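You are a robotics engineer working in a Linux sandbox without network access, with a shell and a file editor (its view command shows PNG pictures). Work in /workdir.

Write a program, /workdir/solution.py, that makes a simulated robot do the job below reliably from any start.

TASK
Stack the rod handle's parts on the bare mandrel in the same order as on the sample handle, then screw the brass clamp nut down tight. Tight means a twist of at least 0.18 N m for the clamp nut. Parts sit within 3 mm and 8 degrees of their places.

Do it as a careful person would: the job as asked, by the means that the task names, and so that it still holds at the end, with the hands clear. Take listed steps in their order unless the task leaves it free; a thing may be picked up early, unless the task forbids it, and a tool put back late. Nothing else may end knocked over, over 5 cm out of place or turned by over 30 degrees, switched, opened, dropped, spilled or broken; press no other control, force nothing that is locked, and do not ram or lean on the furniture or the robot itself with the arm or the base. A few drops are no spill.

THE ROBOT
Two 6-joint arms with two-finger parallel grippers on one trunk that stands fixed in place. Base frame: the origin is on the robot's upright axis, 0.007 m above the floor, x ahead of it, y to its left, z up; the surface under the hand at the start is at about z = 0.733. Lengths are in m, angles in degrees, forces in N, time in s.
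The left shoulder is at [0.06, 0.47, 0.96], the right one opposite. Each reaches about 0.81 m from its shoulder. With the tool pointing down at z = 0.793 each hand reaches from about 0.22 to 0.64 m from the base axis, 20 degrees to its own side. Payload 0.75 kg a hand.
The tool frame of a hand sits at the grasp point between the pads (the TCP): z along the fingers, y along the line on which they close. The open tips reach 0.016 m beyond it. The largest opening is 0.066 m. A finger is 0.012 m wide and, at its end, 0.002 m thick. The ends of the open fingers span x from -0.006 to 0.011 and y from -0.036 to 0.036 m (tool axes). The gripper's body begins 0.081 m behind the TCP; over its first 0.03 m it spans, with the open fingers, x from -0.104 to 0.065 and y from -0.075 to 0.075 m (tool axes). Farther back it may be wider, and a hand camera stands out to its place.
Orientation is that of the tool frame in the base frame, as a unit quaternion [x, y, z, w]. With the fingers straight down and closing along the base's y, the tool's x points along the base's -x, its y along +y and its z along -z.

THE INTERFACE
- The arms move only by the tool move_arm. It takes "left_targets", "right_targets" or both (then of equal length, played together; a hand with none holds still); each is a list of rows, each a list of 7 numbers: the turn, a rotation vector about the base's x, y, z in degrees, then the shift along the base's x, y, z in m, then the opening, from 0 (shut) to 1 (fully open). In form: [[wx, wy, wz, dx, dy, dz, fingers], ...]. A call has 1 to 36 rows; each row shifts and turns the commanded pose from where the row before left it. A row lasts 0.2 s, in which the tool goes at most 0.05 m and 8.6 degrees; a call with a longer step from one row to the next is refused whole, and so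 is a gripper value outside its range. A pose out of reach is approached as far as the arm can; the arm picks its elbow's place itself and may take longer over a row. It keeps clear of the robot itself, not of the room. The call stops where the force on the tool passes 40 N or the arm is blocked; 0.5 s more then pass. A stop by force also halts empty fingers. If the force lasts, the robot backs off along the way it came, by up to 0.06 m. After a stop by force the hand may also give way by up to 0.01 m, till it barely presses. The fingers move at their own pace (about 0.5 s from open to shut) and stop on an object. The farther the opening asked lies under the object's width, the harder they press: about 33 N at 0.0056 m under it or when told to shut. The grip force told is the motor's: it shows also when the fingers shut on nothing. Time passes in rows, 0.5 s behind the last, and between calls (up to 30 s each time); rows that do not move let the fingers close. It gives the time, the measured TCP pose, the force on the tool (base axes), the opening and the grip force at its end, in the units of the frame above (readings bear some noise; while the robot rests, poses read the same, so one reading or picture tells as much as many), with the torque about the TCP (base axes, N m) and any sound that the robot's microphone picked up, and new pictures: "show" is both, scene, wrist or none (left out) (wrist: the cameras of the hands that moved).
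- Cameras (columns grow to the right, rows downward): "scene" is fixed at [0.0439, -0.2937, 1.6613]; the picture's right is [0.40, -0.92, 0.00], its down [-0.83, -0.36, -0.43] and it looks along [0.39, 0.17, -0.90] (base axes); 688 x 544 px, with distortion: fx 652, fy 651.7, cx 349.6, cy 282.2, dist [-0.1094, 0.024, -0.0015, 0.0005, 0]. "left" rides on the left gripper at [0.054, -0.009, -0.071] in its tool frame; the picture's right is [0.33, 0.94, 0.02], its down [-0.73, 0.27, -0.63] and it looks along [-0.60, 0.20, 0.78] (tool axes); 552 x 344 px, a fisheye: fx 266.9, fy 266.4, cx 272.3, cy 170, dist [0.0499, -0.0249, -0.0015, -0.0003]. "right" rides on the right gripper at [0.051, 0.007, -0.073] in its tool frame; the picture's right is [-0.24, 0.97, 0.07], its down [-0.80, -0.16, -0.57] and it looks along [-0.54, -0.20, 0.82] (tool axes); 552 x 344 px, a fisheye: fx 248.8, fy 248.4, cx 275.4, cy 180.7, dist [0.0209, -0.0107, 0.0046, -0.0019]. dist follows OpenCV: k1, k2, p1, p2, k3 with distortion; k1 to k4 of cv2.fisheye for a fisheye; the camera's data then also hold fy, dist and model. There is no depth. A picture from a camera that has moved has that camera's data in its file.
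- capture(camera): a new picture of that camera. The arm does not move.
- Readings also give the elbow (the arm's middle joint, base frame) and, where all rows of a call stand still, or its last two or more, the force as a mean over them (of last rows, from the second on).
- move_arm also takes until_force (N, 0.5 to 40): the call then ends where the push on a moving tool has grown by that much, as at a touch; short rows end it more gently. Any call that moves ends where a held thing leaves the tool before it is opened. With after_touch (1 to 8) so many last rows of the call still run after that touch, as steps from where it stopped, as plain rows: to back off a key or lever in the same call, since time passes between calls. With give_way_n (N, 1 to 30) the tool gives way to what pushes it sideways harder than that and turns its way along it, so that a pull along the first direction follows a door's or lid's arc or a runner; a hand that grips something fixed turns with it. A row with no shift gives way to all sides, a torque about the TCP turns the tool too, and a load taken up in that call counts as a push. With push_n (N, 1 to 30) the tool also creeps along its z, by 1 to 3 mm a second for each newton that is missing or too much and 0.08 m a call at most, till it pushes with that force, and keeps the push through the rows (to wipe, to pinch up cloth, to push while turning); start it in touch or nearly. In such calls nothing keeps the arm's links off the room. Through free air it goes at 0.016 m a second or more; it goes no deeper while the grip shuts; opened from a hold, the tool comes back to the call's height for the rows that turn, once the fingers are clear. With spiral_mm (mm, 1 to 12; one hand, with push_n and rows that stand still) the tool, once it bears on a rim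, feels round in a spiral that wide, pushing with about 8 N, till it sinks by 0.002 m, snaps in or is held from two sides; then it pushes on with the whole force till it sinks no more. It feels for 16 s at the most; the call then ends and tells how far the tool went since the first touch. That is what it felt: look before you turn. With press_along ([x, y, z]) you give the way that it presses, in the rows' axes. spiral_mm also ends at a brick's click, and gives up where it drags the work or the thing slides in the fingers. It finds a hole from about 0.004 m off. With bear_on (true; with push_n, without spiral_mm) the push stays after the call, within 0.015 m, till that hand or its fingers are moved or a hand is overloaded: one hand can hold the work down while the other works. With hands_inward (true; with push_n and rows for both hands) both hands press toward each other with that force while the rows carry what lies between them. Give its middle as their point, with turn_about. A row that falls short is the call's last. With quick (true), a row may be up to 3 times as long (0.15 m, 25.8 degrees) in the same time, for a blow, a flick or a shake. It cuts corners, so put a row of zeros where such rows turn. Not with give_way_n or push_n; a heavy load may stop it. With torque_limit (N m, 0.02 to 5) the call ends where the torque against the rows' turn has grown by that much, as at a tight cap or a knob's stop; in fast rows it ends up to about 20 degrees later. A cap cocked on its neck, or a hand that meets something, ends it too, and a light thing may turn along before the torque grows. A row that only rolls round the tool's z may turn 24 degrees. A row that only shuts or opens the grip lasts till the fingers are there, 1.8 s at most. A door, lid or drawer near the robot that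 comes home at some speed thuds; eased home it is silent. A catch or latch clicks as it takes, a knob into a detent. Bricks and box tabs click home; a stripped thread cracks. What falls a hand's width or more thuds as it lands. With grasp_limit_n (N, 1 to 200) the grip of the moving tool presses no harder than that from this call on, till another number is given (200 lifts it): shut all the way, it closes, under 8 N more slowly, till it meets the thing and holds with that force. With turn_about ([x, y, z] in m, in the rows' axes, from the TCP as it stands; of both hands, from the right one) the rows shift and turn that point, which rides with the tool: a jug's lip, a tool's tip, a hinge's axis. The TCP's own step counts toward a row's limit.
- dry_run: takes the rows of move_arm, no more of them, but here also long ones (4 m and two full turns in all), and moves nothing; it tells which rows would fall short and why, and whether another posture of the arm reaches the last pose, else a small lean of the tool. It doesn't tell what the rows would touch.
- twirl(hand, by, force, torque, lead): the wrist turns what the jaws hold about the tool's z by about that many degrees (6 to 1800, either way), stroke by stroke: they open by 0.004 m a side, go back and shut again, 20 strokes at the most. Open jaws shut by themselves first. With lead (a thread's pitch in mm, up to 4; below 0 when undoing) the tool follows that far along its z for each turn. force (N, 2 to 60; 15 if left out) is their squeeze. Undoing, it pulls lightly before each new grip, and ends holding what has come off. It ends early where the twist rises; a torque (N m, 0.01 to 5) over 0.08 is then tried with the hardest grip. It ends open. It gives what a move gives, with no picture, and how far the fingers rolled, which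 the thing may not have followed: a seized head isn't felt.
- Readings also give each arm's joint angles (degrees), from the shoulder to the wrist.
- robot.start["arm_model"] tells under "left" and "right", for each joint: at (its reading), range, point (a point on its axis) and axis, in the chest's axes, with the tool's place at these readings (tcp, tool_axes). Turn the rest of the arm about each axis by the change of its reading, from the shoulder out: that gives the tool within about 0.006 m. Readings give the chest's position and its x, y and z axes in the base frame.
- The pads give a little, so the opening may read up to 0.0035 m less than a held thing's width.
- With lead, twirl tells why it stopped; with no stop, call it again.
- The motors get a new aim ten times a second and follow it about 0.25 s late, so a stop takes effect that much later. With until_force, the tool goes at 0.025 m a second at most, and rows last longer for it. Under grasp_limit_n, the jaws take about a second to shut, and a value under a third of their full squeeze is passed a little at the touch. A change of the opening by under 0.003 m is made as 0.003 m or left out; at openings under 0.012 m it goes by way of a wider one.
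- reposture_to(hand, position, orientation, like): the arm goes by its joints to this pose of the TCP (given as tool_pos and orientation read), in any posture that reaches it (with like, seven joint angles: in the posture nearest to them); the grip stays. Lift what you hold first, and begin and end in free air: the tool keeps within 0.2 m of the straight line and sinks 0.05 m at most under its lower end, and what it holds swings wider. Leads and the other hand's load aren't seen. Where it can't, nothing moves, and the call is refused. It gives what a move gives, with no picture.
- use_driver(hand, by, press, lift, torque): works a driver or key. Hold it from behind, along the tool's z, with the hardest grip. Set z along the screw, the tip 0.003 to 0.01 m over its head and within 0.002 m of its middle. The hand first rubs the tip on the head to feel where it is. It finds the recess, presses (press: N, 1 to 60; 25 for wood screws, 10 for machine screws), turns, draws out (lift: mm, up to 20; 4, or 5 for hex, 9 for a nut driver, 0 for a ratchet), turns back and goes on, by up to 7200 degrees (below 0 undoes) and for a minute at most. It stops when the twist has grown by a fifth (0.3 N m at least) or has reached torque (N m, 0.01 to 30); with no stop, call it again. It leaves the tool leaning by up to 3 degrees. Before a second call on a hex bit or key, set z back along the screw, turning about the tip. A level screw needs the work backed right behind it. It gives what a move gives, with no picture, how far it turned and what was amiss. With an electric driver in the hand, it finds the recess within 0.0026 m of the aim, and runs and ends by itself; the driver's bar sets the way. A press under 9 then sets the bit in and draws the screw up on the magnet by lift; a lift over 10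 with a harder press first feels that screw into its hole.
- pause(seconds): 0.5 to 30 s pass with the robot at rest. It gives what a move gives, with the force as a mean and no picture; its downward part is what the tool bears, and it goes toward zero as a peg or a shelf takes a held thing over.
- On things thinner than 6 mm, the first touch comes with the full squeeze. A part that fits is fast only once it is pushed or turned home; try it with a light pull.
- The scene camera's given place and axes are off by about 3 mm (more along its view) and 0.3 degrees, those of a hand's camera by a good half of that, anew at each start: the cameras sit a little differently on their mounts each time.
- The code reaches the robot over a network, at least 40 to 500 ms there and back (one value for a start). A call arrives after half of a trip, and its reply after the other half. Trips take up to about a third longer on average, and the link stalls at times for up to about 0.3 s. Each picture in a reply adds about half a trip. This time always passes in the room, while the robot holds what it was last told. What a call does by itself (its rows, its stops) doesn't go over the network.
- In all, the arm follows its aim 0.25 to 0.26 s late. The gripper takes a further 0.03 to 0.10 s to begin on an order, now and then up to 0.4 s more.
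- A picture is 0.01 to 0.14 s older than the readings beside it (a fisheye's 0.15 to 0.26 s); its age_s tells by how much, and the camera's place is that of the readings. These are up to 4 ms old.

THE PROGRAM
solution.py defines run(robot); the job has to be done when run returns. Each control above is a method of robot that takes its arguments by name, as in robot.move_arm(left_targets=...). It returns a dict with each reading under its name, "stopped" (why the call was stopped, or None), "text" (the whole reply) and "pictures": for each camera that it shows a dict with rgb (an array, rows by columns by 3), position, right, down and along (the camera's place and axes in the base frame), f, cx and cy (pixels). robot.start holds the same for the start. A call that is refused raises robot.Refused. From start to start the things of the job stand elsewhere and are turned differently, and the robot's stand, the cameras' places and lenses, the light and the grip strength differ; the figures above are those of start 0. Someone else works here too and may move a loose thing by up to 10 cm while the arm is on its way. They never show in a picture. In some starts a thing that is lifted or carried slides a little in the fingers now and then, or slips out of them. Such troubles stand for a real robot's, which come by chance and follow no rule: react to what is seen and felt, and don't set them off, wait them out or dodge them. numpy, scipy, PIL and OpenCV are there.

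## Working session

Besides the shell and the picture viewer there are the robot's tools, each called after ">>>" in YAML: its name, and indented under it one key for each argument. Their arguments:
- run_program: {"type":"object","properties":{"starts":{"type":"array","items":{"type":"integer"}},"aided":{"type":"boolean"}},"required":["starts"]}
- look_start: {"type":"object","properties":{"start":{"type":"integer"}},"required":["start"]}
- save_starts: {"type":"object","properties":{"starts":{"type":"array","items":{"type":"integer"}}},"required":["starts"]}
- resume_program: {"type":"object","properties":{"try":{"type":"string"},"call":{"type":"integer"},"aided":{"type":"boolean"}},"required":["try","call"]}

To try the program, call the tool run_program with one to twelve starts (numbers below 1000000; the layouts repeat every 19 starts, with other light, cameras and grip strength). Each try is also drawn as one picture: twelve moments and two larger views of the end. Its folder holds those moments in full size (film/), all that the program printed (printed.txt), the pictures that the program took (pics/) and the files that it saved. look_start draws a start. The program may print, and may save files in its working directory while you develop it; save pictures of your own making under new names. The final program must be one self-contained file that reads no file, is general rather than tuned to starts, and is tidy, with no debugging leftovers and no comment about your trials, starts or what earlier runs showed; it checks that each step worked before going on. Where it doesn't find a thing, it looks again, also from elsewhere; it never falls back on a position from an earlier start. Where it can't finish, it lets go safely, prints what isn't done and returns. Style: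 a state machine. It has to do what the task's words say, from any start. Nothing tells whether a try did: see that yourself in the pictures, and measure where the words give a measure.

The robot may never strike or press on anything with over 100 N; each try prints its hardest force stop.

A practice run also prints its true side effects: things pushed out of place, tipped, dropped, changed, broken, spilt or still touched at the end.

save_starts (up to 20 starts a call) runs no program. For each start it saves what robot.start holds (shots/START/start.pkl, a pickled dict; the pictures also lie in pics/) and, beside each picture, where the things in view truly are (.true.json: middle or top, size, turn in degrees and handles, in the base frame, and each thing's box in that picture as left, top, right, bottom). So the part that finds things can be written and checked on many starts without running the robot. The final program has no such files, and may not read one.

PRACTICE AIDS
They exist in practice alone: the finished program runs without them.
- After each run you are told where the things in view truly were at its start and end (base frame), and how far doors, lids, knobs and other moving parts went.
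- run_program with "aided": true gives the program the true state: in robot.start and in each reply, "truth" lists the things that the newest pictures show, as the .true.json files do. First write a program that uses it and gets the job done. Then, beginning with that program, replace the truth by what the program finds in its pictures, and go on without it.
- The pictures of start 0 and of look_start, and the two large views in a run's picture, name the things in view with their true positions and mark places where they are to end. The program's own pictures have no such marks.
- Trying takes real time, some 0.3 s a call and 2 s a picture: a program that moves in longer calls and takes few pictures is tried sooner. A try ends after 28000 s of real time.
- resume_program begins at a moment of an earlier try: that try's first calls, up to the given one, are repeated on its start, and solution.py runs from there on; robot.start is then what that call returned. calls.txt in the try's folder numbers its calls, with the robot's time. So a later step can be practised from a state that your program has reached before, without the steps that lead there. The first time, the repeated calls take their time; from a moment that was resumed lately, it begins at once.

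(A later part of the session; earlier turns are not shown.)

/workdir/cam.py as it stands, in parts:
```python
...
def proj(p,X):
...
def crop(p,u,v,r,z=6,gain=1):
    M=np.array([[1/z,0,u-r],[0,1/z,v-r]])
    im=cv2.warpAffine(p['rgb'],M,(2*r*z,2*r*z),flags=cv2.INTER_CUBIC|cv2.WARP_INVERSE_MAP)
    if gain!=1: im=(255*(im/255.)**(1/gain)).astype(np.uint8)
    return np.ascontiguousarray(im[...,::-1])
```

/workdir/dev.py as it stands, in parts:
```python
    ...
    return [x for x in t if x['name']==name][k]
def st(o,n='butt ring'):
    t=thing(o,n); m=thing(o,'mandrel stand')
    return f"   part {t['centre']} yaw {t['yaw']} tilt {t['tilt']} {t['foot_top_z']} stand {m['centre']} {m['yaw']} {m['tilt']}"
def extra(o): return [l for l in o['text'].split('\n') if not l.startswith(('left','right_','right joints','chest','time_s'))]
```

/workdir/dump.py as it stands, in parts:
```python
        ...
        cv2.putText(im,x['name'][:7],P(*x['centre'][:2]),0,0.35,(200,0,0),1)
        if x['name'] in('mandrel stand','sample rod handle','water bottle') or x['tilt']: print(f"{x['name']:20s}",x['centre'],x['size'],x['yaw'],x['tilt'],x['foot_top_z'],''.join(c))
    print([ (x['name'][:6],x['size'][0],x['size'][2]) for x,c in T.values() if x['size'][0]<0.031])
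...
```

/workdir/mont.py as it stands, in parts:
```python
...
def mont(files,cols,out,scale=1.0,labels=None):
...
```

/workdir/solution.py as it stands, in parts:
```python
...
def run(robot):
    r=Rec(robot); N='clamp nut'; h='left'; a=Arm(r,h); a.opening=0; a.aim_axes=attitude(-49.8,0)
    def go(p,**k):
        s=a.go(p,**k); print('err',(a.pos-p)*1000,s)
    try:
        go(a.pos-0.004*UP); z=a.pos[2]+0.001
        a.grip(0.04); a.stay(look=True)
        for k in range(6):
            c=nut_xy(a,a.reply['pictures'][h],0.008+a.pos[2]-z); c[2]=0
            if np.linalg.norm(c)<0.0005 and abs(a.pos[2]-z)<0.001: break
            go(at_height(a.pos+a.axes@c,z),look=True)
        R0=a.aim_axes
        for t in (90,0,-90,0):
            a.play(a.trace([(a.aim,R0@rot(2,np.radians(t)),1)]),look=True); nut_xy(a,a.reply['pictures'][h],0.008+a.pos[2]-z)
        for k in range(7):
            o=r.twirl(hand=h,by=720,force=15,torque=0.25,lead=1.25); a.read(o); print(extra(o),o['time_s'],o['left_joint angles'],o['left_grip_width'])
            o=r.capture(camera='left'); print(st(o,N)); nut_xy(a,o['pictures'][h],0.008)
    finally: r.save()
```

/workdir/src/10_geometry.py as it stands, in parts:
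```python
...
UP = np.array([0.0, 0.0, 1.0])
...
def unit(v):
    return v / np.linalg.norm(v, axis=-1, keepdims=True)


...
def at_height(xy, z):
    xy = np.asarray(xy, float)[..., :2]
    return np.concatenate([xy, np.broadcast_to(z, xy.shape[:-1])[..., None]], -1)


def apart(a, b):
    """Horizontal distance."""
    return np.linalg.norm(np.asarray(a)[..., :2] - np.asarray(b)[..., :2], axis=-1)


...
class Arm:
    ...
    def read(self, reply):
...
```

```bash
cd /workdir && head -22 runs/013_start8/printed.txt
```

```text
err [-0.1  0.4  1.7] None
nut in tool [-12.5   -0.42   6.1 ] [251.75 169.49] 4329.5 at [387.5  79.4 973.4]
err [-1.25 -0.59  3.5 ] None
nut in tool [-1.25  1.37 11.5 ] [267.35 139.36] 4217.0 at [394.   69.  978.8]
err [-1.16 -0.93 -0.2 ] None
nut in tool [0.13 1.81 7.8 ] [268.69 141.65] 4541.5 at [394.7  68.  975.1]
err [ 0.4   0.43 -0.2 ] None
nut in tool [-0.16 -0.49  7.8 ] [264.45 140.04] 4627.5 at [396.4  69.7 975.1]
err [ 0.27  0.44 -0.2 ] None
nut in tool [-0.21 -1.05  7.8 ] [262.89 139.64] 4650.5 at [396.4  69.7 975.1]
err [ 0.67  0.64 -0.  ] None
nut in tool [-0.06 -0.86  8.  ] [263.38 139.17] 4605.5 at [396.4  69.5 975.3]
err [-0.28 -1.1   0.5 ] None
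nut in tool [ 0.79 -5.8   8.9 ] [250.05 132.26] 4717.5 at [394.   65.5 976.2]
nut in tool [ 3.12  1.3  -3.6 ] [271.49 153.78] 6133.5 at [395.9  66.5 963.7]
nut in tool [-3.53  3.99  4.  ] [270.95 158.02] 4288.5 at [394.9  66.8 971.3]
nut in tool [ 2.75  4.33 -3.2 ] [279.28 156.09] 5751.0 at [393.7  64.8 964.1]
['fingers rolled: 151.0', 'strokes: 3', 'stopped: the grip shut on nothing'] 133.7 [50.3, 35.8, 0.0, 61.2, -0.7, 83.5, -174.0] 0.0105
   part [0.396, 0.074, 0.964] yaw 43.0 tilt 0 [0.957, 0.971] stand [0.396, 0.075, 0.851] 86.0 0
nut in tool [-32.23  15.6    8.  ] [271.67 211.36] 785.0 at [394.1  71.3 932.2]
['fingers rolled: 160.0', 'strokes: 2', 'stopped: the grip shut on nothing'] 161.1 [50.3, 35.7, 0.0, 62.6, -0.7, 81.8, 26.7] 0.007
   part [0.397, 0.074, 0.964] yaw -107.0 tilt 1 [0.957, 0.971] stand [0.397, 0.076, 0.851] 82.0 1
```

```bash
cd /workdir && cat > t.py <<'EOF'
import pickle,numpy as np,cv2
from cam import *; from mont import mont
from scipy.spatial.transform import Rotation as Rot
def spheres(w):
    S=[]
    for s in (-1,1):
        for z,dy,x,r in ((10,1,0,6),(-2,3,1,8),(-18,7,2,12),(-38,14,2,18),(-62,20,0,24)): S.append((x,s*(w/2+dy),z,r))
        S+= [(0,s*48,-96,26)]
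    S+=[(0,0,-102,34),(0,0,-140,36),(0,0,-190,40),(52,0,-82,15),(-80,0,-104,30),(-48,0,-120,24)]
    return np.array(S)/1000
ims=[];lab=[]
for n in range(39):
    s=pickle.load(open(f'shots/{n}/start.pkl','rb'))
    for h in ('left','right'):
        p=s['pictures']['scene']; P=np.array(s[h+'_tool_pos']); R=Rot.from_quat(s[h+'_orientation']).as_matrix()
        c=P+R@[0,0,-0.09]; d=c-p['position']; el=np.degrees(np.arccos(-d[2]/np.linalg.norm(d))); u=proj(p,c)
        az=np.degrees(np.arctan2(d[1],d[0]))
        if 90<u[0]<600 and 90<u[1]<450: ims.append((el,az,n,h,p,P,R,u,np.linalg.norm(d)))
ims.sort(key=lambda t:-t[0]); print([(round(i[0]),round(i[1]),i[2],i[3]) for i in ims[:20]])
out=[]
for el,az,n,h,p,P,R,u,D in [ims[k] for k in (0,1,2,3,5,8)]:
    r=int(0.15/D*p['f']); z=230/r
    M=np.array([[1/z,0,u[0]-r],[0,1/z,u[1]-r]]); im=cv2.warpAffine(p['rgb'],M,(460,460),flags=cv2.INTER_CUBIC|cv2.WARP_INVERSE_MAP)
    im=np.ascontiguousarray((255*(im/255.)**0.6).astype(np.uint8)[...,::-1])
    for x,y,zz,rad in spheres(66):
        X=P+R@[x,y,zz]; v=(proj(p,X)-u+r)*z
        cv2.circle(im,tuple(int(a) for a in v),int(rad/((X-p['position'])@p['along'])*p['f']*z),(0,255,255),1)
    out.append(im); lab.append(f'{n}{h} el{el:.0f} az{az:.0f}')
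mont(out,3,'v/a.png',1,lab)
EOF
python t.py
```

```text
[(70, -167, 36, 'right'), (69, 135, 22, 'left'), (65, 146, 22, 'right'), (62, 172, 11, 'right'), (61, 150, 37, 'right'), (55, 152, 14, 'right'), (55, 128, 21, 'left'), (54, 141, 34, 'left'), (52, 128, 3, 'left'), (52, 155, 35, 'right'), (51, 167, 10, 'left'), (51, -156, 10, 'right'), (50, 138, 16, 'right'), (49, 140, 3, 'right'), (47, 147, 7, 'right'), (47, 155, 34, 'right'), (45, 155, 21, 'right'), (41, 133, 1, 'left'), (40, 51, 0, 'left'), (39, 62, 12, 'left')]
```

View /workdir/v/a.png

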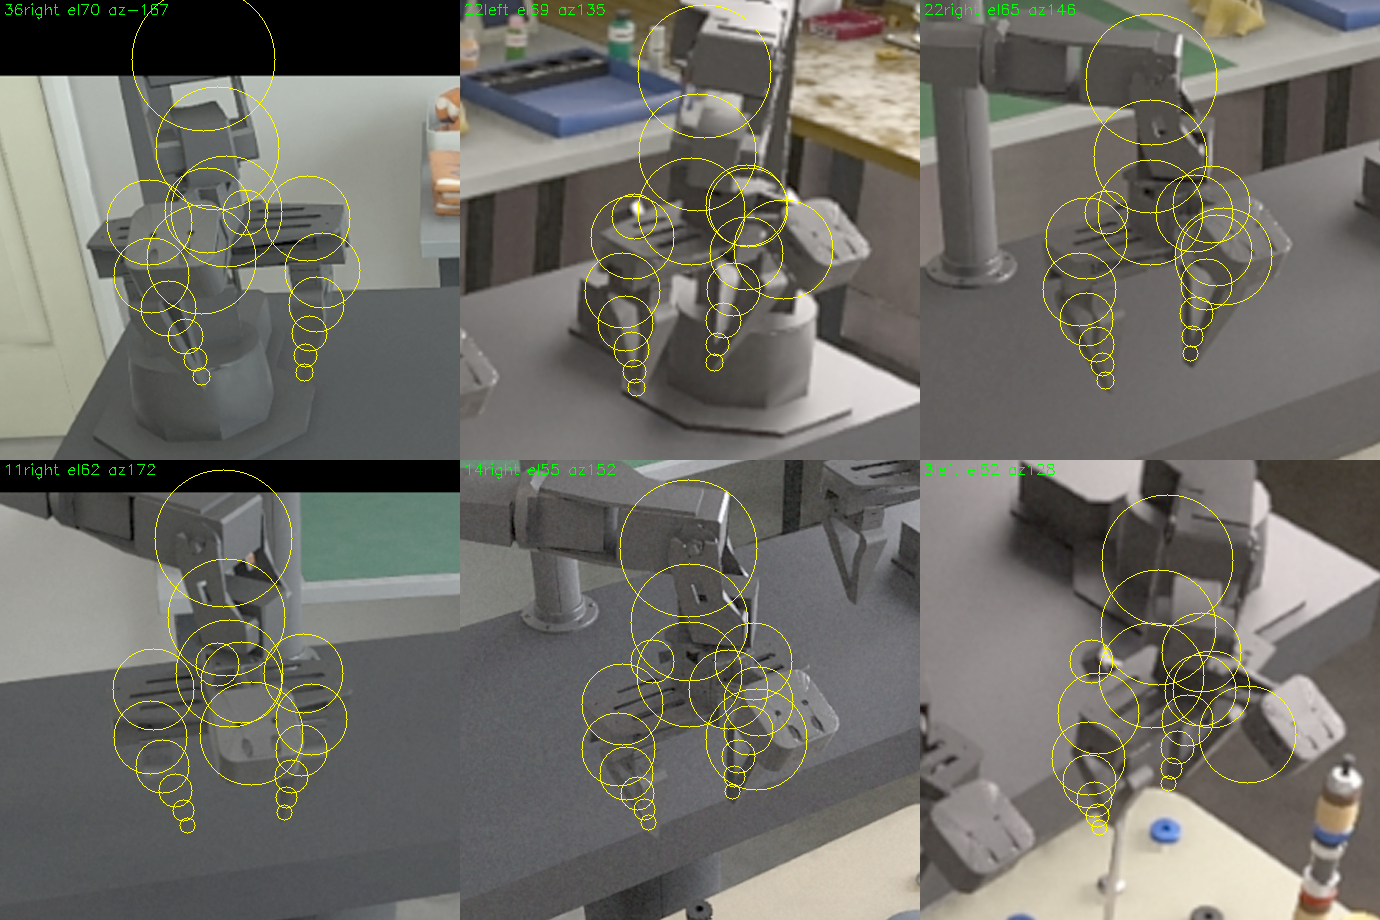

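```bash
cd /workdir && cat > data.py <<'EOF'
import pickle,json,numpy as np
from cam import *
NAMES=['butt ring','trim ring','long cork grip','burl ring','rod reel seat','short cork grip','winding check','clamp nut']
def load(n,camera='scene'):
    s=pickle.load(open(f'shots/{n}/start.pkl','rb')); t=json.load(open(f'shots/{n}/pics/000_{camera}.true.json'))['things']
    return s,s['pictures'][camera],t
def layout(n):
    out={}
    for m in (n%19,n%19+19):
        for c in ('scene','left','right'):
            for t in json.load(open(f'shots/{m}/pics/000_{c}.true.json'))['things']:
                if 'size' in t: out.setdefault((t['name'],round(t['centre'][0],2),round(t['centre'][1],2)),t)
    res=[]
    for t in out.values():
        if not any(r['name']==t['name'] and np.hypot(*np.subtract(r['centre'],t['centre'])[:2])<0.012 for r in res): res.append(t)
    return res
def shift(p,T):
    d=[]
    for t in T:
        if t['name'] in NAMES and 'box' in t:
            b=t['box']; d.append(np.array([(b[0]+b[2])/2,(b[1]+b[3])/2])-proj(p,t['centre']))
    return np.median(d,0) if d else np.zeros(2)
EOF
cat > t.py <<'EOF'
from data import *; from mont import mont; import cv2
np.set_printoptions(precision=2,suppress=True,linewidth=200)
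rows=[]
for n in range(39):
    s,p,T=load(n); d=shift(p,T); print(n,np.array(p['position']),round(p['f']),d,len([t for t in T if t['name'] in NAMES]),end=' | ' if n%2==0 else '\n')
    row=[]
    for nm in NAMES:
        ts=[t for t in T if t['name']==nm and 'box' in t]
        if not ts: row.append(np.zeros((80,80,3),np.uint8)); continue
        u=proj(p,ts[-1]['centre'])+d; row.append(crop(p,u[0],u[1],20,2))
    rows.append(np.hstack(row))
mont(rows[:26],2,'v/a.png',1,list(range(26)))
EOF
python t.py
```

```text
0 [ 0.04 -0.29  1.66] 652 [ 0.15 -3.78] 11 | 1 [ 0.7  -0.3   1.69] 621 [ 0.48 -4.01] 11
2 [ 0.03 -0.26  1.71] 649 [ 4.31 -0.4 ] 11 | 3 [ 0.93 -0.65  1.8 ] 676 [2.98 0.91] 11
4 [ 0.53 -0.12  1.66] 637 [-1.1  -0.74] 11 | 5 [ 0.46 -0.33  1.72] 675 [-0.7  -2.66] 11
6 [ 0.66 -0.31  2.06] 667 [-1.45 -1.06] 11 | 7 [ 0.8  -0.46  1.56] 669 [-1.61 -3.06] 11
8 [ 0.32 -0.18  1.69] 562 [1.6  1.48] 11 | 9 [ 0.51 -0.26  1.7 ] 477 [-2.94  1.52] 11
10 [ 0.88 -0.08  1.54] 632 [-0.45 -1.22] 11 | 11 [ 0.97 -0.22  1.43] 676 [2.12 2.2 ] 11
12 [ 0.11 -0.3   1.68] 683 [0.12 2.15] 11 | 13 [ 0.54 -0.39  2.  ] 690 [-2.41 -0.52] 11
14 [ 0.83 -0.39  1.49] 710 [-0.54  1.32] 11 | 15 [ 0.11 -0.3   1.67] 696 [-1.55  1.29] 11
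16 [ 0.69 -0.47  1.56] 696 [-0.15  1.29] 11 | 17 [ 0.5  -0.3   1.71] 683 [-0.13  1.93] 11
18 [ 0.36 -0.35  1.72] 624 [ 2.98 -3.76] 11 | 19 [ 0.12 -0.42  2.03] 676 [0.44 0.86] 11
20 [ 0.53 -0.41  1.71] 531 [-0.61 -0.83] 11 | 21 [ 0.76 -0.48  1.54] 690 [5.24 3.47] 11
22 [ 1.14 -0.68  1.56] 669 [-0.02  1.11] 11 | 23 [ 0.56 -0.18  1.64] 710 [-2.89  1.65] 11
24 [ 0.64 -0.29  1.7 ] 654 [-3.64  0.21] 11 | 25 [ 0.79 -0.25  2.03] 669 [ 3.31 -0.71] 11
26 [ 0.73 -0.46  2.  ] 683 [-3.5  -1.49] 11 | 27 [ 0.53 -0.24  1.66] 690 [-3.95  1.44] 11
28 [ 0.48 -0.25  1.7 ] 481 [-0.74  0.85] 11 | 29 [ 0.45 -0.4   2.06] 683 [ 2.98 -0.95] 11
30 [ 0.61 -0.24  1.65] 690 [0.34 0.46] 11 | 31 [ 0.18 -0.16  1.73] 676 [ 0.99 -0.54] 11
32 [ 0.54 -0.38  2.01] 676 [-0.51 -3.43] 11 | 33 [ 0.65 -0.37  1.99] 703 [-2.82  1.64] 11
34 [ 0.95 -0.47  1.81] 656 [-3.43 -1.66] 11 | 35 [ 0.79 -0.31  1.57] 616 [-2.67  5.22] 11
36 [ 1.04 -0.21  1.38] 664 [-1.01  3.94] 11 | 37 [ 0.84 -0.47  1.46] 660 [-1.65 -2.46] 11
38 [ 0.14 -0.3   1.69] 703 [1.48 1.35] 11 | 
```

View /workdir/v/a.png

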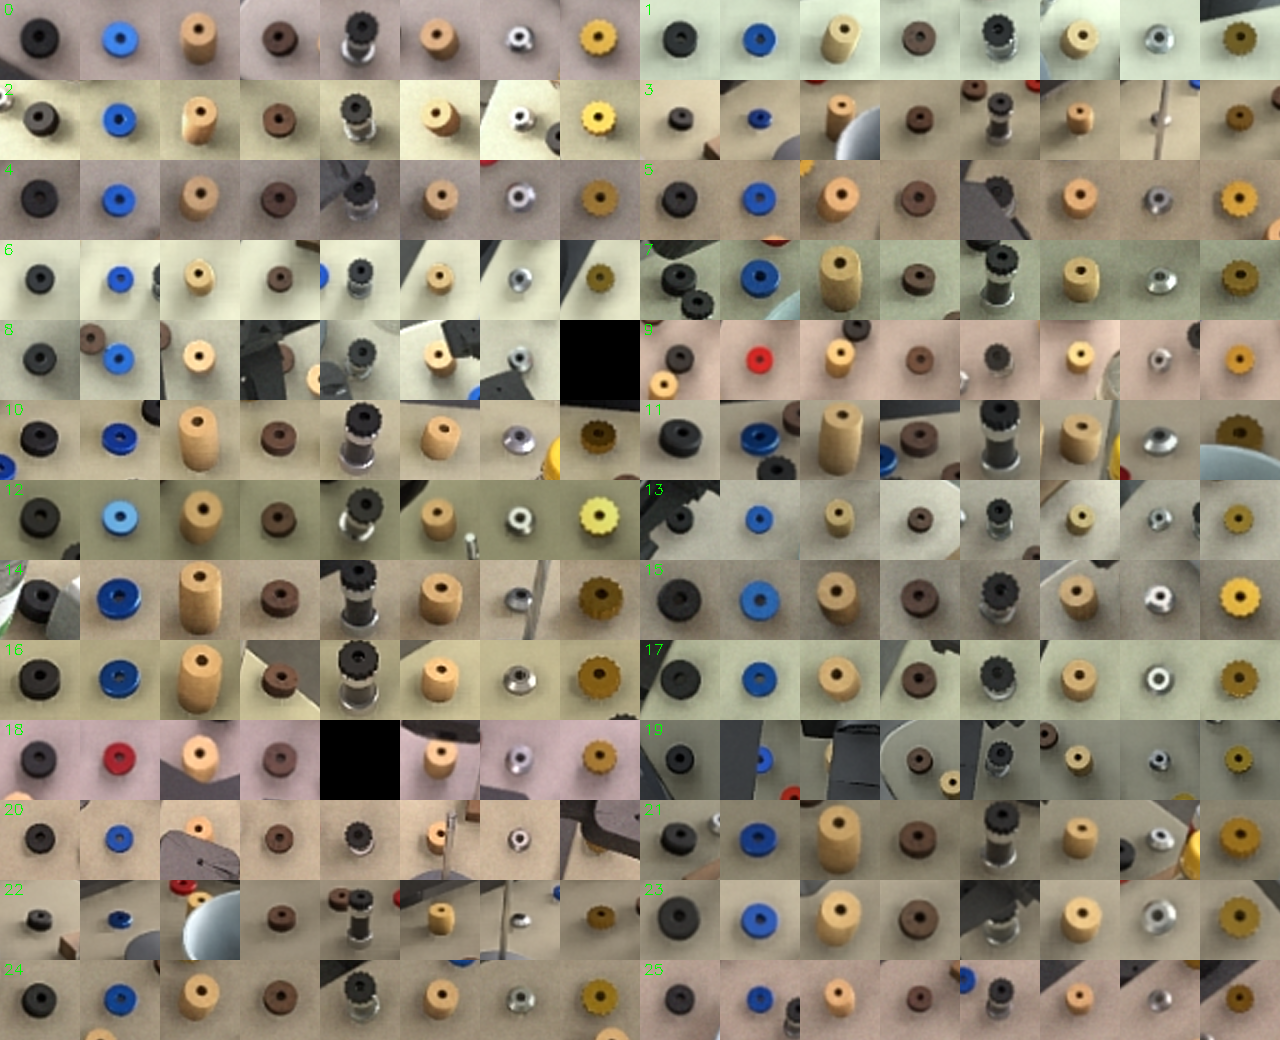

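```bash
cd /workdir && cat > t.py <<'EOF'
from data import *; from mont import mont; import cv2
np.set_printoptions(precision=2,suppress=True,linewidth=200)
def samp(im,uv):
    uv=np.asarray(uv,np.float32).reshape(1,-1,2); return cv2.remap(im,uv[...,0],uv[...,1],cv2.INTER_LINEAR)[0]
a=np.linspace(0,2*np.pi,12,endpoint=False); C=np.stack([np.cos(a),np.sin(a),0*a],-1)
D={}
def feat(c):
    l=np.log(c+12.); return np.stack([l.mean(-1),l[...,0]-l[...,1],l[...,2]-l[...,1]],-1)
for n in range(39):
    s,p,T=load(n); d=shift(p,T); im=cv2.GaussianBlur(p['rgb'].astype(np.float32),(0,0),0.6)
    for t in T:
        if 'box' not in t or t['name'] not in NAMES+['mandrel stand','sample rod handle','lid']: continue
        z0,z1=t['foot_top_z']; c=np.array([*t['centre'][:2],0.]); r=t['size'][0]/2
        zt=T[0]['foot_top_z'][0]
        tb=np.concatenate([samp(im,proj(p,np.array([*u['centre'][:2],zt])+C*0.03)+d) for u in T if u['name'] in NAMES]); g=np.median(feat(tb),0)
        lt=feat(samp(im,proj(p,c+[0,0,zt]+np.r_[C*(r+0.015),C*(r+0.025)])+d)); ok=(np.linalg.norm(lt[:,1:]-g[1:],axis=1)<0.08)&(lt[:,0]>g[0]-0.6)
        if t['name']=='lid': l=g
        elif ok.sum()<12: continue
        else: l=np.median(lt[ok],0)
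        if t['name']=='mandrel stand': z1=z0+0.02
        if t['name']=='sample rod handle': z1=z0+0.018
        f=np.median(feat(samp(im,proj(p,c+[0,0,z1]+C*r*0.68)+d)),0)-l
        nm=t['name']
        if nm=='trim ring': nm='blue' if f[1]<0 else 'red'
        D.setdefault(nm,[]).append(f); D.setdefault('table',[]).append(l-g)
cols=dict(zip(D,[(0,0,0),(160,160,160),(255,0,0),(60,140,255),(30,60,120),(0,0,255),(128,0,128),(60,180,255),(255,200,0),(0,200,200),(0,160,0),(200,0,255),(0,255,0)]))
A=np.full((600,600,3),255,np.uint8); B=A.copy()
for i,(k,v) in enumerate(D.items()):
    v=np.array(v); print(k,len(v),np.median(v,0),np.percentile(v,5,0),np.percentile(v,95,0))
    cv2.putText(A,k,(420,20+16*i),0,0.45,cols[k],1)
    for f in v:
        cv2.circle(A,(int(300+f[1]*220),int(300-f[2]*280)),2,cols[k],-1); cv2.circle(B,(int(420+f[0]*280),int(300-f[2]*280)),2,cols[k],-1)
mont([A,B],2,'v/a.png')
EOF
python t.py
```

```text
mandrel stand 38 [-0.32 -0.08  0.17] [-0.45 -0.12  0.09] [-0.18 -0.04  0.23]
table 513 [0. 0. 0.] [-0.09 -0.01 -0.01] [0.13 0.01 0.01]
butt ring 35 [-1.03 -0.04  0.11] [-1.24 -0.07  0.06] [-0.73  0.01  0.16]
blue 73 [-0.64 -0.69  0.76] [-1.09 -0.88  0.51] [-0.32 -0.34  0.91]
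long cork grip 35 [ 0.13  0.12 -0.19] [-0.05  0.06 -0.27] [ 0.24  0.18 -0.14]
burl ring 72 [-0.63  0.18 -0.03] [-0.79  0.14 -0.09] [-0.53  0.24  0.01]
red 39 [-0.87  1.21  0.13] [-1.32  1.05 -0.29] [-0.53  1.49  0.31]
rod reel seat 37 [-0.99 -0.03  0.12] [-1.14 -0.07  0.06] [-0.73 -0.    0.17]
short cork grip 36 [ 0.07  0.12 -0.19] [-0.1   0.05 -0.26] [ 0.18  0.17 -0.11]
winding check 38 [-0.09 -0.03  0.09] [-0.3  -0.07  0.04] [0.2  0.   0.15]
clamp nut 36 [-0.49  0.18 -0.73] [-0.93  0.11 -0.95] [ 0.06  0.25 -0.52]
sample rod handle 36 [-0.38  0.15 -0.1 ] [-0.57 -0.02 -0.19] [-0.15  0.21  0.05]
lid 38 [ 0.16  0.02 -0.55] [-0.03 -0.09 -0.88] [ 0.31  0.11 -0.28]
```

View /workdir/v/a.png

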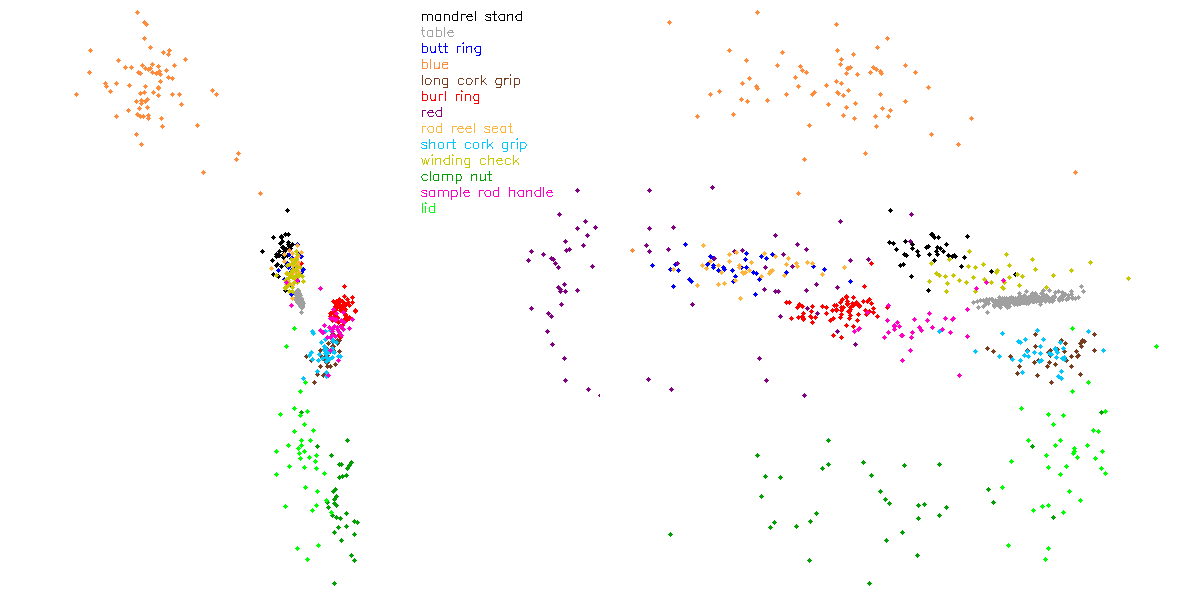

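```bash
cd /workdir && cat > head.py <<'EOF'
import cv2
import numpy as np
from scipy.ndimage import distance_transform_edt
from scipy.optimize import least_squares
from scipy.spatial.transform import Rotation

EOF
cat > src/20_vision.py <<'EOF'


# ---------------------------------------------------------------- what things look like

# Colours relative to the table's, as (brightness, red/green, blue/green) in logs: mean, spread.
COLOURS = {
    "table": ((-0.05, 0.0, 0.0), (0.22, 0.025, 0.03)),
    "black": ((-1.1, -0.04, 0.11), (0.27, 0.05, 0.07)),
    "blue": ((-0.65, -0.62, 0.7), (0.45, 0.22, 0.2)),
    "red": ((-0.9, 1.1, 0.05), (0.45, 0.3, 0.28)),
    "cork": ((-0.03, 0.14, -0.22), (0.24, 0.055, 0.08)),
    "burl": ((-0.75, 0.18, -0.03), (0.22, 0.055, 0.07)),
    "brass": ((-0.55, 0.18, -0.7), (0.45, 0.09, 0.18)),
    "silver": ((-0.2, -0.03, 0.09), (0.35, 0.04, 0.045)),
    "slate": ((-0.33, -0.08, 0.17), (0.15, 0.035, 0.05)),
    "wood": ((-0.42, 0.17, -0.12), (0.2, 0.05, 0.06)),
    "yellow": ((0.1, 0.02, -0.58), (0.22, 0.09, 0.2)),
}

# Turned outlines from the foot up: (height mm, radius mm, colour from there to the next point).
OUTLINES = {
    "butt ring": [(0, 14, "black"), (13, 14, "black")],
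    "blue ring": [(0, 13, "blue"), (7.4, 13, "blue")],
    "red ring": [(0, 13, "red"), (7.4, 13, "red")],
    "burl ring": [(0, 13, "burl"), (11, 13, "burl")],
    "long cork": [(0, 13, "cork"), (44.5, 13, "cork")],
    "short cork": [(0, 13, "cork"), (24, 13, "cork")],
    "reel seat": [(0, 12, "silver"), (10, 10, "black"), (36, 10, "silver"), (46, 11.5, "black"), (55.5, 11.5, "black")],
    "winding check": [(0, 11, "silver"), (2, 11, "silver"), (9, 7, "silver")],
    "clamp nut": [(0, 13, "brass"), (14, 13, "brass")],
    "stand": [(0, 46.5, "slate"), (20, 46.5, "slate")],
    "bottle": [(200, 15.5, "yellow"), (213, 15.5, "yellow")],
}
STOCK = ["butt ring", "blue ring", "blue ring", "red ring", "burl ring", "burl ring",
         "long cork", "short cork", "reel seat", "winding check"]
LOOSE = sorted(set(STOCK)) + ["clamp nut"]
BORE = 0.0045
MANDREL = 0.224


def outline(kind, scale):
    """Heights and radii in metres."""
    return np.array([point[:2] for point in OUTLINES[kind]]).T * scale / 1000


def circle(count, start=0.0, end=2 * np.pi):
    angle = start + (np.arange(count) + 0.5) / count * (end - start)
    return np.stack([np.cos(angle), np.sin(angle), 0 * angle], -1)


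def grid(centre, reach, step):
    """Points of a level square grid."""
    x, y = (np.arange(-r, r + step / 2, step) for r in np.broadcast_to(reach, 2))
    return centre + at_height(np.stack(np.meshgrid(x, y, indexing="ij"), -1), 0.0)


class View:
    """A picture with its camera."""

    def __init__(self, picture):
        self.data = picture
        self.pos = np.array(picture["position"])
        self.axes = np.array([picture["right"], picture["down"], picture["along"]]).T
        self.rgb = np.asarray(picture["rgb"], np.float32)
        self.tones, self.maps = None, {}

    def project(self, points):
        x, y, z = np.moveaxis((points - self.pos) @ self.axes, -1, 0)
        k = self.data["dist"]
        if self.data["model"] == "fisheye":
            r = np.hypot(x, y) + 1e-12
            t = np.arctan2(r, z)
            gain = t * (1 + t**2 * np.polyval(k[::-1], np.minimum(t**2, 2.0))) / r
            a, b = x * gain, y * gain
        else:
            x, y = x / z, y / z
            r2 = x * x + y * y
            gain = 1 + r2 * (k[0] + r2 * (k[1] + r2 * k[4]))
            a = x * gain + 2 * k[2] * x * y + k[3] * (r2 + 2 * x * x)
            b = y * gain + 2 * k[3] * x * y + k[2] * (r2 + 2 * y * y)
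        return np.stack([self.data["f"] * a + self.data["cx"], self.data["fy"] * b + self.data["cy"]], -1)

    @staticmethod
    def pick(image, pixels):
        """The image's values at these pixels; zero outside it."""
        flat = pixels.reshape(-1, 2).astype(np.float32)
        rows = np.pad(flat, ((0, 1024 - len(flat) % 1024), (0, 0))).reshape(-1, 1024, 2)
        values = cv2.remap(image, rows, None, cv2.INTER_LINEAR)
        return values.reshape((-1,) + image.shape[2:])[:len(flat)].reshape(pixels.shape[:-1] + image.shape[2:])

    def balance(self, table_points):
        """Express all colours relative to the table's, which is the main bright one at these points."""
        r, g, b = np.moveaxis(np.log(cv2.GaussianBlur(self.rgb, (0, 0), 0.8) + 12), -1, 0)
        tones = np.stack([(r + g + b) / 3, r - g, b - g], -1)
        seen = self.pick(cv2.blur(tones, (3, 3)), self.project(table_points)).reshape(-1, 3)
        seen = seen[seen[:, 0] > np.percentile(seen[seen[:, 0] > 0, 0], 90) - 0.35]
        seen = seen[::len(seen) // 600 + 1]
        alike = np.linalg.norm(seen[:, None, 1:] - seen[:, 1:], axis=-1) < 0.03
        tones = tones - np.median(seen[alike[alike.sum(1).argmax()]], 0)
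        bare = ((np.hypot(tones[..., 1], tones[..., 2]) < 0.05) & (tones[..., 0] > -0.7)).astype(np.float32)
        level = cv2.blur(bare * tones[..., 0], (91, 91)) / (cv2.blur(bare, (91, 91)) + 0.02)
        tones[..., 0] -= level
        self.tones = tones

    def density(self, colour):
        mean, spread = np.float32(COLOURS[colour])
        return np.exp(-0.5 * (((self.tones - mean) / spread) ** 2).sum(-1))

    def share(self, colour, points):
        """How well the picture has this colour at these points, from 0 to 1."""
        if colour not in self.maps:
            own = self.density(colour)
            rival = 0 if colour == "table" else 3 * self.density("table")
            self.maps[colour] = own / (own + rival + np.float32(0.02))
        return self.pick(self.maps[colour], self.project(points))

    def around(self, feet, shape):
        """`shape` placed on each foot, turned so that its x points to the camera."""
        x = unit(at_height(self.pos - feet, 0.0) + 1e-9)[..., None, :]
        return feet[..., None, :] + shape[:, :1] * x + shape[:, 1:2] * np.cross(UP, x) + shape[:, 2:] * UP

    def likeness(self, kind, feet, scale):
        """How well an upright thing of this kind standing at each of `feet` explains the picture."""
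        z, r = outline(kind, scale)
        colours = [point[2] for point in OUTLINES[kind]]
        distance = np.linalg.norm(self.pos - feet, axis=-1)
        steep, slant = (self.pos[2] - feet[:, 2]) / distance, apart(self.pos, feet) / distance
        blur = max(0.0025, 2.2 * distance.mean() / self.data["f"])

        def mean(colour, shape):
            return self.share(colour, self.around(feet, shape)).mean(-1)

        face = np.concatenate([circle(10) * (BORE + (r[-1] - BORE) * k) for k in (0.4, 0.7)]) + z[-1] * UP
        area = steep * np.pi * r[-1] ** 2
        inside = area * mean(colours[-1], face)
        deep = np.array([blur / max(steep.mean(), 0.5), blur, 0])
        spill = [mean(colours[0], circle(6, -1.5, 1.5) * (r[0] + deep) + z[0] * UP),
                 mean(colours[-1], circle(6, 1.64, 4.64) * (r.max() + deep) + z[-1] * UP)]
        for i in range(len(z) - 1):
            at = (np.arange(4) + 0.5) / 4
            zs, rs = z[i] + at * (z[i + 1] - z[i]), r[i] + at * (r[i + 1] - r[i])
            band = (r[i] + r[i + 1]) * (slant * (z[i + 1] - z[i]) + np.pi * steep * max(r[i] - r[i + 1] - 0.002, 0))
            inside = inside + band * mean(colours[i], np.concatenate([circle(4, -1.1, 1.1) * b + a * UP for a, b in zip(zs, rs)]))
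            area = area + band
        score = inside / area * (1 - np.mean(spill, 0)) * (1 - 0.3 * np.max(spill, 0))
        if kind in LOOSE:
            light = np.ascontiguousarray(self.tones[..., 0])
            hole = self.pick(light, self.project(self.around(feet, circle(4) * BORE * 0.4 + z[-1] * UP))).mean(-1)
            top = self.pick(light, self.project(self.around(feet, face))).mean(-1)
            if colours[-1] in ("cork", "silver"):
                score = score * np.clip(0.35 + 2 * (top - hole), 0.2, 1)
            elif colours[-1] == "black":
                score = score * np.clip(0.85 + 2 * (top - hole), 0.4, 1)
        return score

    def search(self, kind, feet, scale, least=0.3):
        """Places among `feet` where this kind of thing seems to stand, best first, with their scores."""
        feet = feet.reshape(-1, 3)
        z, r = outline(kind, scale)
        feet = feet[self.share(OUTLINES[kind][-1][2], feet[:, None] + circle(3) * 0.72 * r[-1] + z[-1] * UP).mean(-1) > 0.25]
        if not len(feet):
            return []
        score, found = self.likeness(kind, feet, scale), []
        while score.max() > least and len(found) < 6:
            best = score.argmax()
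            near = apart(feet, feet[best]) < 1.5 * r.max()
            weight = np.maximum(score - 0.93 * score[best], 0) * near
            found.append((float(score[best]), weight @ feet / weight.sum()))
            score = score * ~near
        return found
EOF
cat > lib.py <<'EOF'
import glob
exec(open('head.py').read()+''.join(open(f).read() for f in sorted(glob.glob('src/*.py'))))
np.set_printoptions(precision=3,suppress=True,linewidth=200)
EOF
cat > t.py <<'EOF'
from data import *; from lib import *; import time
TN={'butt ring':'butt ring','blue ring':'trim ring','red ring':'trim ring','burl ring':'burl ring','long cork':'long cork grip','short cork':'short cork grip','reel seat':'rod reel seat','winding check':'winding check','clamp nut':'clamp nut','stand':'mandrel stand','bottle':'water bottle'}
print('   ',' '.join(f'{k[:9]:>9}' for k in TN))
for n in range(39):
    s,p,T=load(n); v=View(p); t0=time.time(); z0=T[0]['foot_top_z'][0]
    v.balance(grid(np.array([0.37,-0.05,0.74]),(0.15,0.25),0.01))
    G=grid(np.array([0.39,0,z0]),(0.22,0.4),0.002); out=[]
    for k,nm in TN.items():
        f=v.search(k,G if k!='stand' else G[::2,::2],1.04,0.1); tr=[t['centre'] for t in T if t['name']==nm]
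        good=[sc for sc,x in f if min(apart(x,c) for c in tr)<0.014]; bad=[sc for sc,x in f if min(apart(x,c) for c in tr)>=0.014]
        need=max(1,STOCK.count(k)); g=(good+[0,0])[need-1]; b=(bad+[0])[0]
        out.append(f'{g*100:4.0f}/{b*100:2.0f}'+(' !' if b>g-0.05 else '  '))
    print(f'{n:3d}',' '.join(out),round(time.time()-t0,1))
EOF
python t.py
```

```text
    butt ring blue ring  red ring burl ring long cork short cor reel seat winding c clamp nut     stand    bottle
  0   90/68     89/16     93/39     85/42     79/57     75/76 !   63/71 !   74/43     89/64     89/51     75/51   1.3
  1   87/77     85/19     89/35     88/54     78/57     76/77 !   79/61     85/48     80/46     93/50     91/30   1.4
  2   71/58     87/14     93/36     89/39     76/36     49/63 !   63/54      0/66 !   78/41     91/65     46/55 ! 1.1
  3   59/73 !   69/50     90/44     78/59     59/51     76/76 !   60/52      0/59 !   75/67     70/58     64/32   0.9
  4   88/52     88/16     92/32     89/42     92/61     81/94 !   48/78 !   84/54     87/40     95/71     90/45   0.9Traceback (most recent call last):
  File "/workdir/t.py", line 10, in <module>
    good=[sc for sc,x in f if min(apart(x,c) for c in tr)<0.014]; bad=[sc for sc,x in f if min(apart(x,c) for c in tr)>=0.014]
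                              ~~~^^^^^^^^^^^^^^^^^^^^^^^^
ValueError: min() iterable argument is empty
```

```bash
cd /workdir && python - <<'EOF'
import re
s=open('src/20_vision.py').read()
s=s.replace('''        spill = [mean(colours[0], circle(6, -1.5, 1.5) * (r[0] + deep) + z[0] * UP),
                 mean(colours[-1], circle(6, 1.64, 4.64) * (r.max() + deep) + z[-1] * UP)]
''','''        before, behind = circle(6, -1.5, 1.5), circle(6, 1.64, 4.64)
        spill = [mean(colours[0], before * (r[0] + deep) + z[0] * UP),
                 mean(colours[-1], behind * (r.max() + deep) + z[-1] * UP)]
''')
s=s.replace('''        if kind in LOOSE:
            light''','''        if z[0] == 0:
            ground = np.concatenate([before * (r[0] + 2 * deep), behind * (r.max() + 2 * deep) + z[-1] * UP])
            score = score * np.clip(0.3 + 1.1 * mean("table", ground), 0, 1)
        if kind in LOOSE:
            light''')
s=s.replace('''            own = self.density(colour)
            rival = 0 if colour == "table" else 3 * self.density("table")
''','''            own = self.density(colour)
            rival = sum(self.density(other) for other in RIVALS.get(colour, ()))
            rival = rival + (colour != "table") * 3 * self.density("table")
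''')
s=s.replace('''
# Turned outlines''','''RIVALS = {"cork": ["brass", "burl"], "burl": ["black", "cork"], "brass": ["cork"], "yellow": ["cork"], "black": ["burl"]}

# Turned outlines''')
open('src/20_vision.py','w').write(s)
EOF
cat > t.py <<'EOF'
from data import *; from lib import *; import time
TN={'butt ring':'butt ring','blue ring':'trim ring','red ring':'trim ring','burl ring':'burl ring','long cork':'long cork grip','short cork':'short cork grip','reel seat':'rod reel seat','winding check':'winding check','clamp nut':'clamp nut','stand':'mandrel stand','bottle':'water bottle'}
print('   ',' '.join(f'{k[:9]:>9}' for k in TN))
for n in range(39):
    s,p,T=load(n); v=View(p); t0=time.time(); z0=T[0]['foot_top_z'][0]; T=layout(n)
    v.balance(grid(np.array([0.37,-0.05,0.74]),(0.15,0.25),0.01))
    G=grid(np.array([0.39,0,z0]),(0.22,0.4),0.002); out=[]
    F={k:v.search(k,G if k!='stand' else G[::2,::2],1.04,0.1) for k in TN}
    al=sorted([(sc,k,x) for k in LOOSE for sc,x in F[k]],key=lambda t:-t[0]); kept=[]
    mid=lambda k,x: unit(x+UP*outline(k,1)[0][-1]/2-v.pos)
    for sc,k,x in al:
        if all(np.linalg.norm(mid(k,x)-mid(k2,x2))*np.linalg.norm(x-v.pos)>0.016 for _,k2,x2 in kept): kept.append((sc,k,x))
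    for k in LOOSE: F[k]=[(sc,x) for sc,k2,x in kept if k2==k]
    for k,nm in TN.items():
        f=F[k]; tr=[t['centre'] for t in T if t['name']==nm]
        good=[sc for sc,x in f if min(apart(x,c) for c in tr)<0.017]; bad=[sc for sc,x in f if min(apart(x,c) for c in tr)>=0.017]
        need=max(1,STOCK.count(k)); g=(good+[0,0])[need-1]; b=(bad+[0])[0]
        out.append(f'{g*100:4.0f}/{b*100:2.0f}'+(' !' if b>g-0.05 else '  '))
    print(f'{n:3d}',' '.join(out),round(time.time()-t0,1))
EOF
python t.py
```

```text
    butt ring blue ring  red ring burl ring long cork short cor reel seat winding c clamp nut     stand    bottle
  0   90/68     89/13     93/29     83/28     15/19 !   68/75 !    0/49 !   74/25     86/36     89/35     75/42   1.6
  1   87/27     85/12     89/24     88/46      0/ 0 !   70/76 !   79/32     85/45     77/36     93/33     88/14   1.7
  2   69/58     87/13     93/16     88/32     69/15     44/20     61/34     38/44 !   70/21     91/44     37/44 ! 1.3
  3   59/56 !   69/35     90/34     75/29      0/11 !   68/68 !   59/42     34/38 !   67/49     70/43     61/20   1.1
  4   88/51     88/14     92/13     88/29      0/ 0 !   74/90 !    0/30 !   84/35     82/27     95/66     87/28   1.0
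  5   84/47     89/13     90/14     86/33     82/16     84/25      0/46 !   87/46     85/14     92/43     42/37   1.4
  6   93/30     78/14     93/16     94/38     19/ 0     79/81 !   89/28     91/30     86/34     87/57     83/15   1.3
  7   59/38     89/26     93/31     57/29     72/ 0     75/25     44/43 !   55/54 !   82/24     89/32     76/17   1.1
  8   88/66     89/14     94/27     37/32      0/18 !   65/91 !    0/43 !   64/24      0/37 !   76/32     80/15   1.3
  9   77/72      0/17 !   95/30     84/32     61/26     55/44      0/40 !   51/75 !   95/27     80/ 0     77/38   0.8
 10   81/64     83/20     90/29     91/36     85/12     79/25     82/25     47/35     78/34      0/68 !   77/18   0.9
 11   84/73     89/24     93/38     86/38     78/34     70/25     76/39     83/ 0     53/29     55/36     67/26   1.3
 12   86/57     70/16     91/30     91/36     81/16     77/33     67/41     79/33     38/ 0     94/39     77/54   1.2
 13   48/47 !   89/13     88/27     79/34      0/ 0 !   62/74 !   70/40     66/ 0     85/39     70/44     81/20   0.8
 14   45/50 !   88/18     92/22     82/32     68/13     65/21      0/35 !   68/34     85/29     61/45     76/17   1.2
 15   87/72     93/16     90/25     89/31     73/16     70/25      0/44 !   74/30     90/28     93/48     82/46   1.2
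 16   85/29     92/18     94/23     80/33     79/18     77/15     77/28     84/22     90/21     50/41     79/19   1.3
 17   71/81 !   38/11     88/27     90/40     85/16     73/11      0/46 !   81/33     84/29     95/39     84/13   1.5
 18   91/63     16/14 !   95/27     93/21     84/17     72/45      0/44 !   72/29     90/32     89/37     78/25   1.3
 19   87/45     54/13     92/20      0/30 !    0/18 !   76/16     67/46     83/32     87/23     45/54 !   84/43   1.5
 20   84/74     85/13     94/23     32/37 !    0/ 0 !   50/62 !    0/28 !   78/22      0/22 !   94/75     82/19   1.3
 21   72/35     80/31     91/15     85/29     79/12     74/26     46/36     69/67 !   85/27     90/43     73/15   1.0
 22    0/38 !   63/53     84/ 0     64/43      0/ 0 !   62/23     45/43 !   60/70 !   67/29     70/39     63/26   1.1
 23   85/33     83/16     90/16     72/26     90/20     77/35      0/43 !   85/45     82/26     46/53 !   89/24   1.1
 24   77/57     85/15     92/28     82/32     85/24     86/29      0/27 !   71/23     86/21     86/38     46/21   1.3
 25   92/22     89/15     91/15     92/ 0     88/26     88/19     78/26     74/31     86/30     85/24     82/18   1.3
 26    0/39 !   90/16     91/15     85/33     88/19     48/26      0/47 !   88/46     83/32     91/58     88/26   1.3
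 27   91/38     89/16     89/21     65/41     82/16     67/17     77/30     73/36     50/31     87/63     82/14   1.5
 28   87/80      0/ 0 !   94/18     90/35     86/ 0     84/27      0/42 !   73/23     93/37     77/82 !   87/36   1.5
 29   88/76     92/17     94/19     19/27 !   89/ 0     80/21     83/52     52/38     92/65     94/47     84/16   1.3
 30   87/38      0/15 !   96/18      0/20 !   79/27     67/33     75/49     85/39     94/18     91/76     89/32   1.4
 31   37/60 !   92/16     91/14     93/25     80/24      0/13 !    0/53 !   89/47     68/22     92/39     64/44   1.5
 32    0/41 !   91/16     86/24     79/41     79/12     61/ 0     70/33     79/34     81/42     61/49     82/15   0.9
 33   51/41     78/14     88/21      0/46 !   70/16     78/ 0      0/43 !   68/36     82/42     88/40     80/18   1.3
 34   82/36     82/13     91/29     72/39     86/16     31/27 !    0/36 !    0/69 !   78/30     92/43     79/19   1.1
 35   81/42     84/35     88/36     85/34     72/32     77/48     65/39     59/54 !   85/29     53/21     81/15   0.7
 36   80/56     54/25     84/29     85/40     80/20      0/31 !   55/37     73/24     73/33     92/46     77/20   1.3
 37   81/50     85/20     88/20     89/31     77/ 0     65/15     46/44 !   59/21     79/39      0/43 !   72/26   1.1
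 38   93/45     89/12     94/21     84/35      0/ 0 !   72/70 !   73/42     80/34     88/21     94/40     76/36   1.7
```

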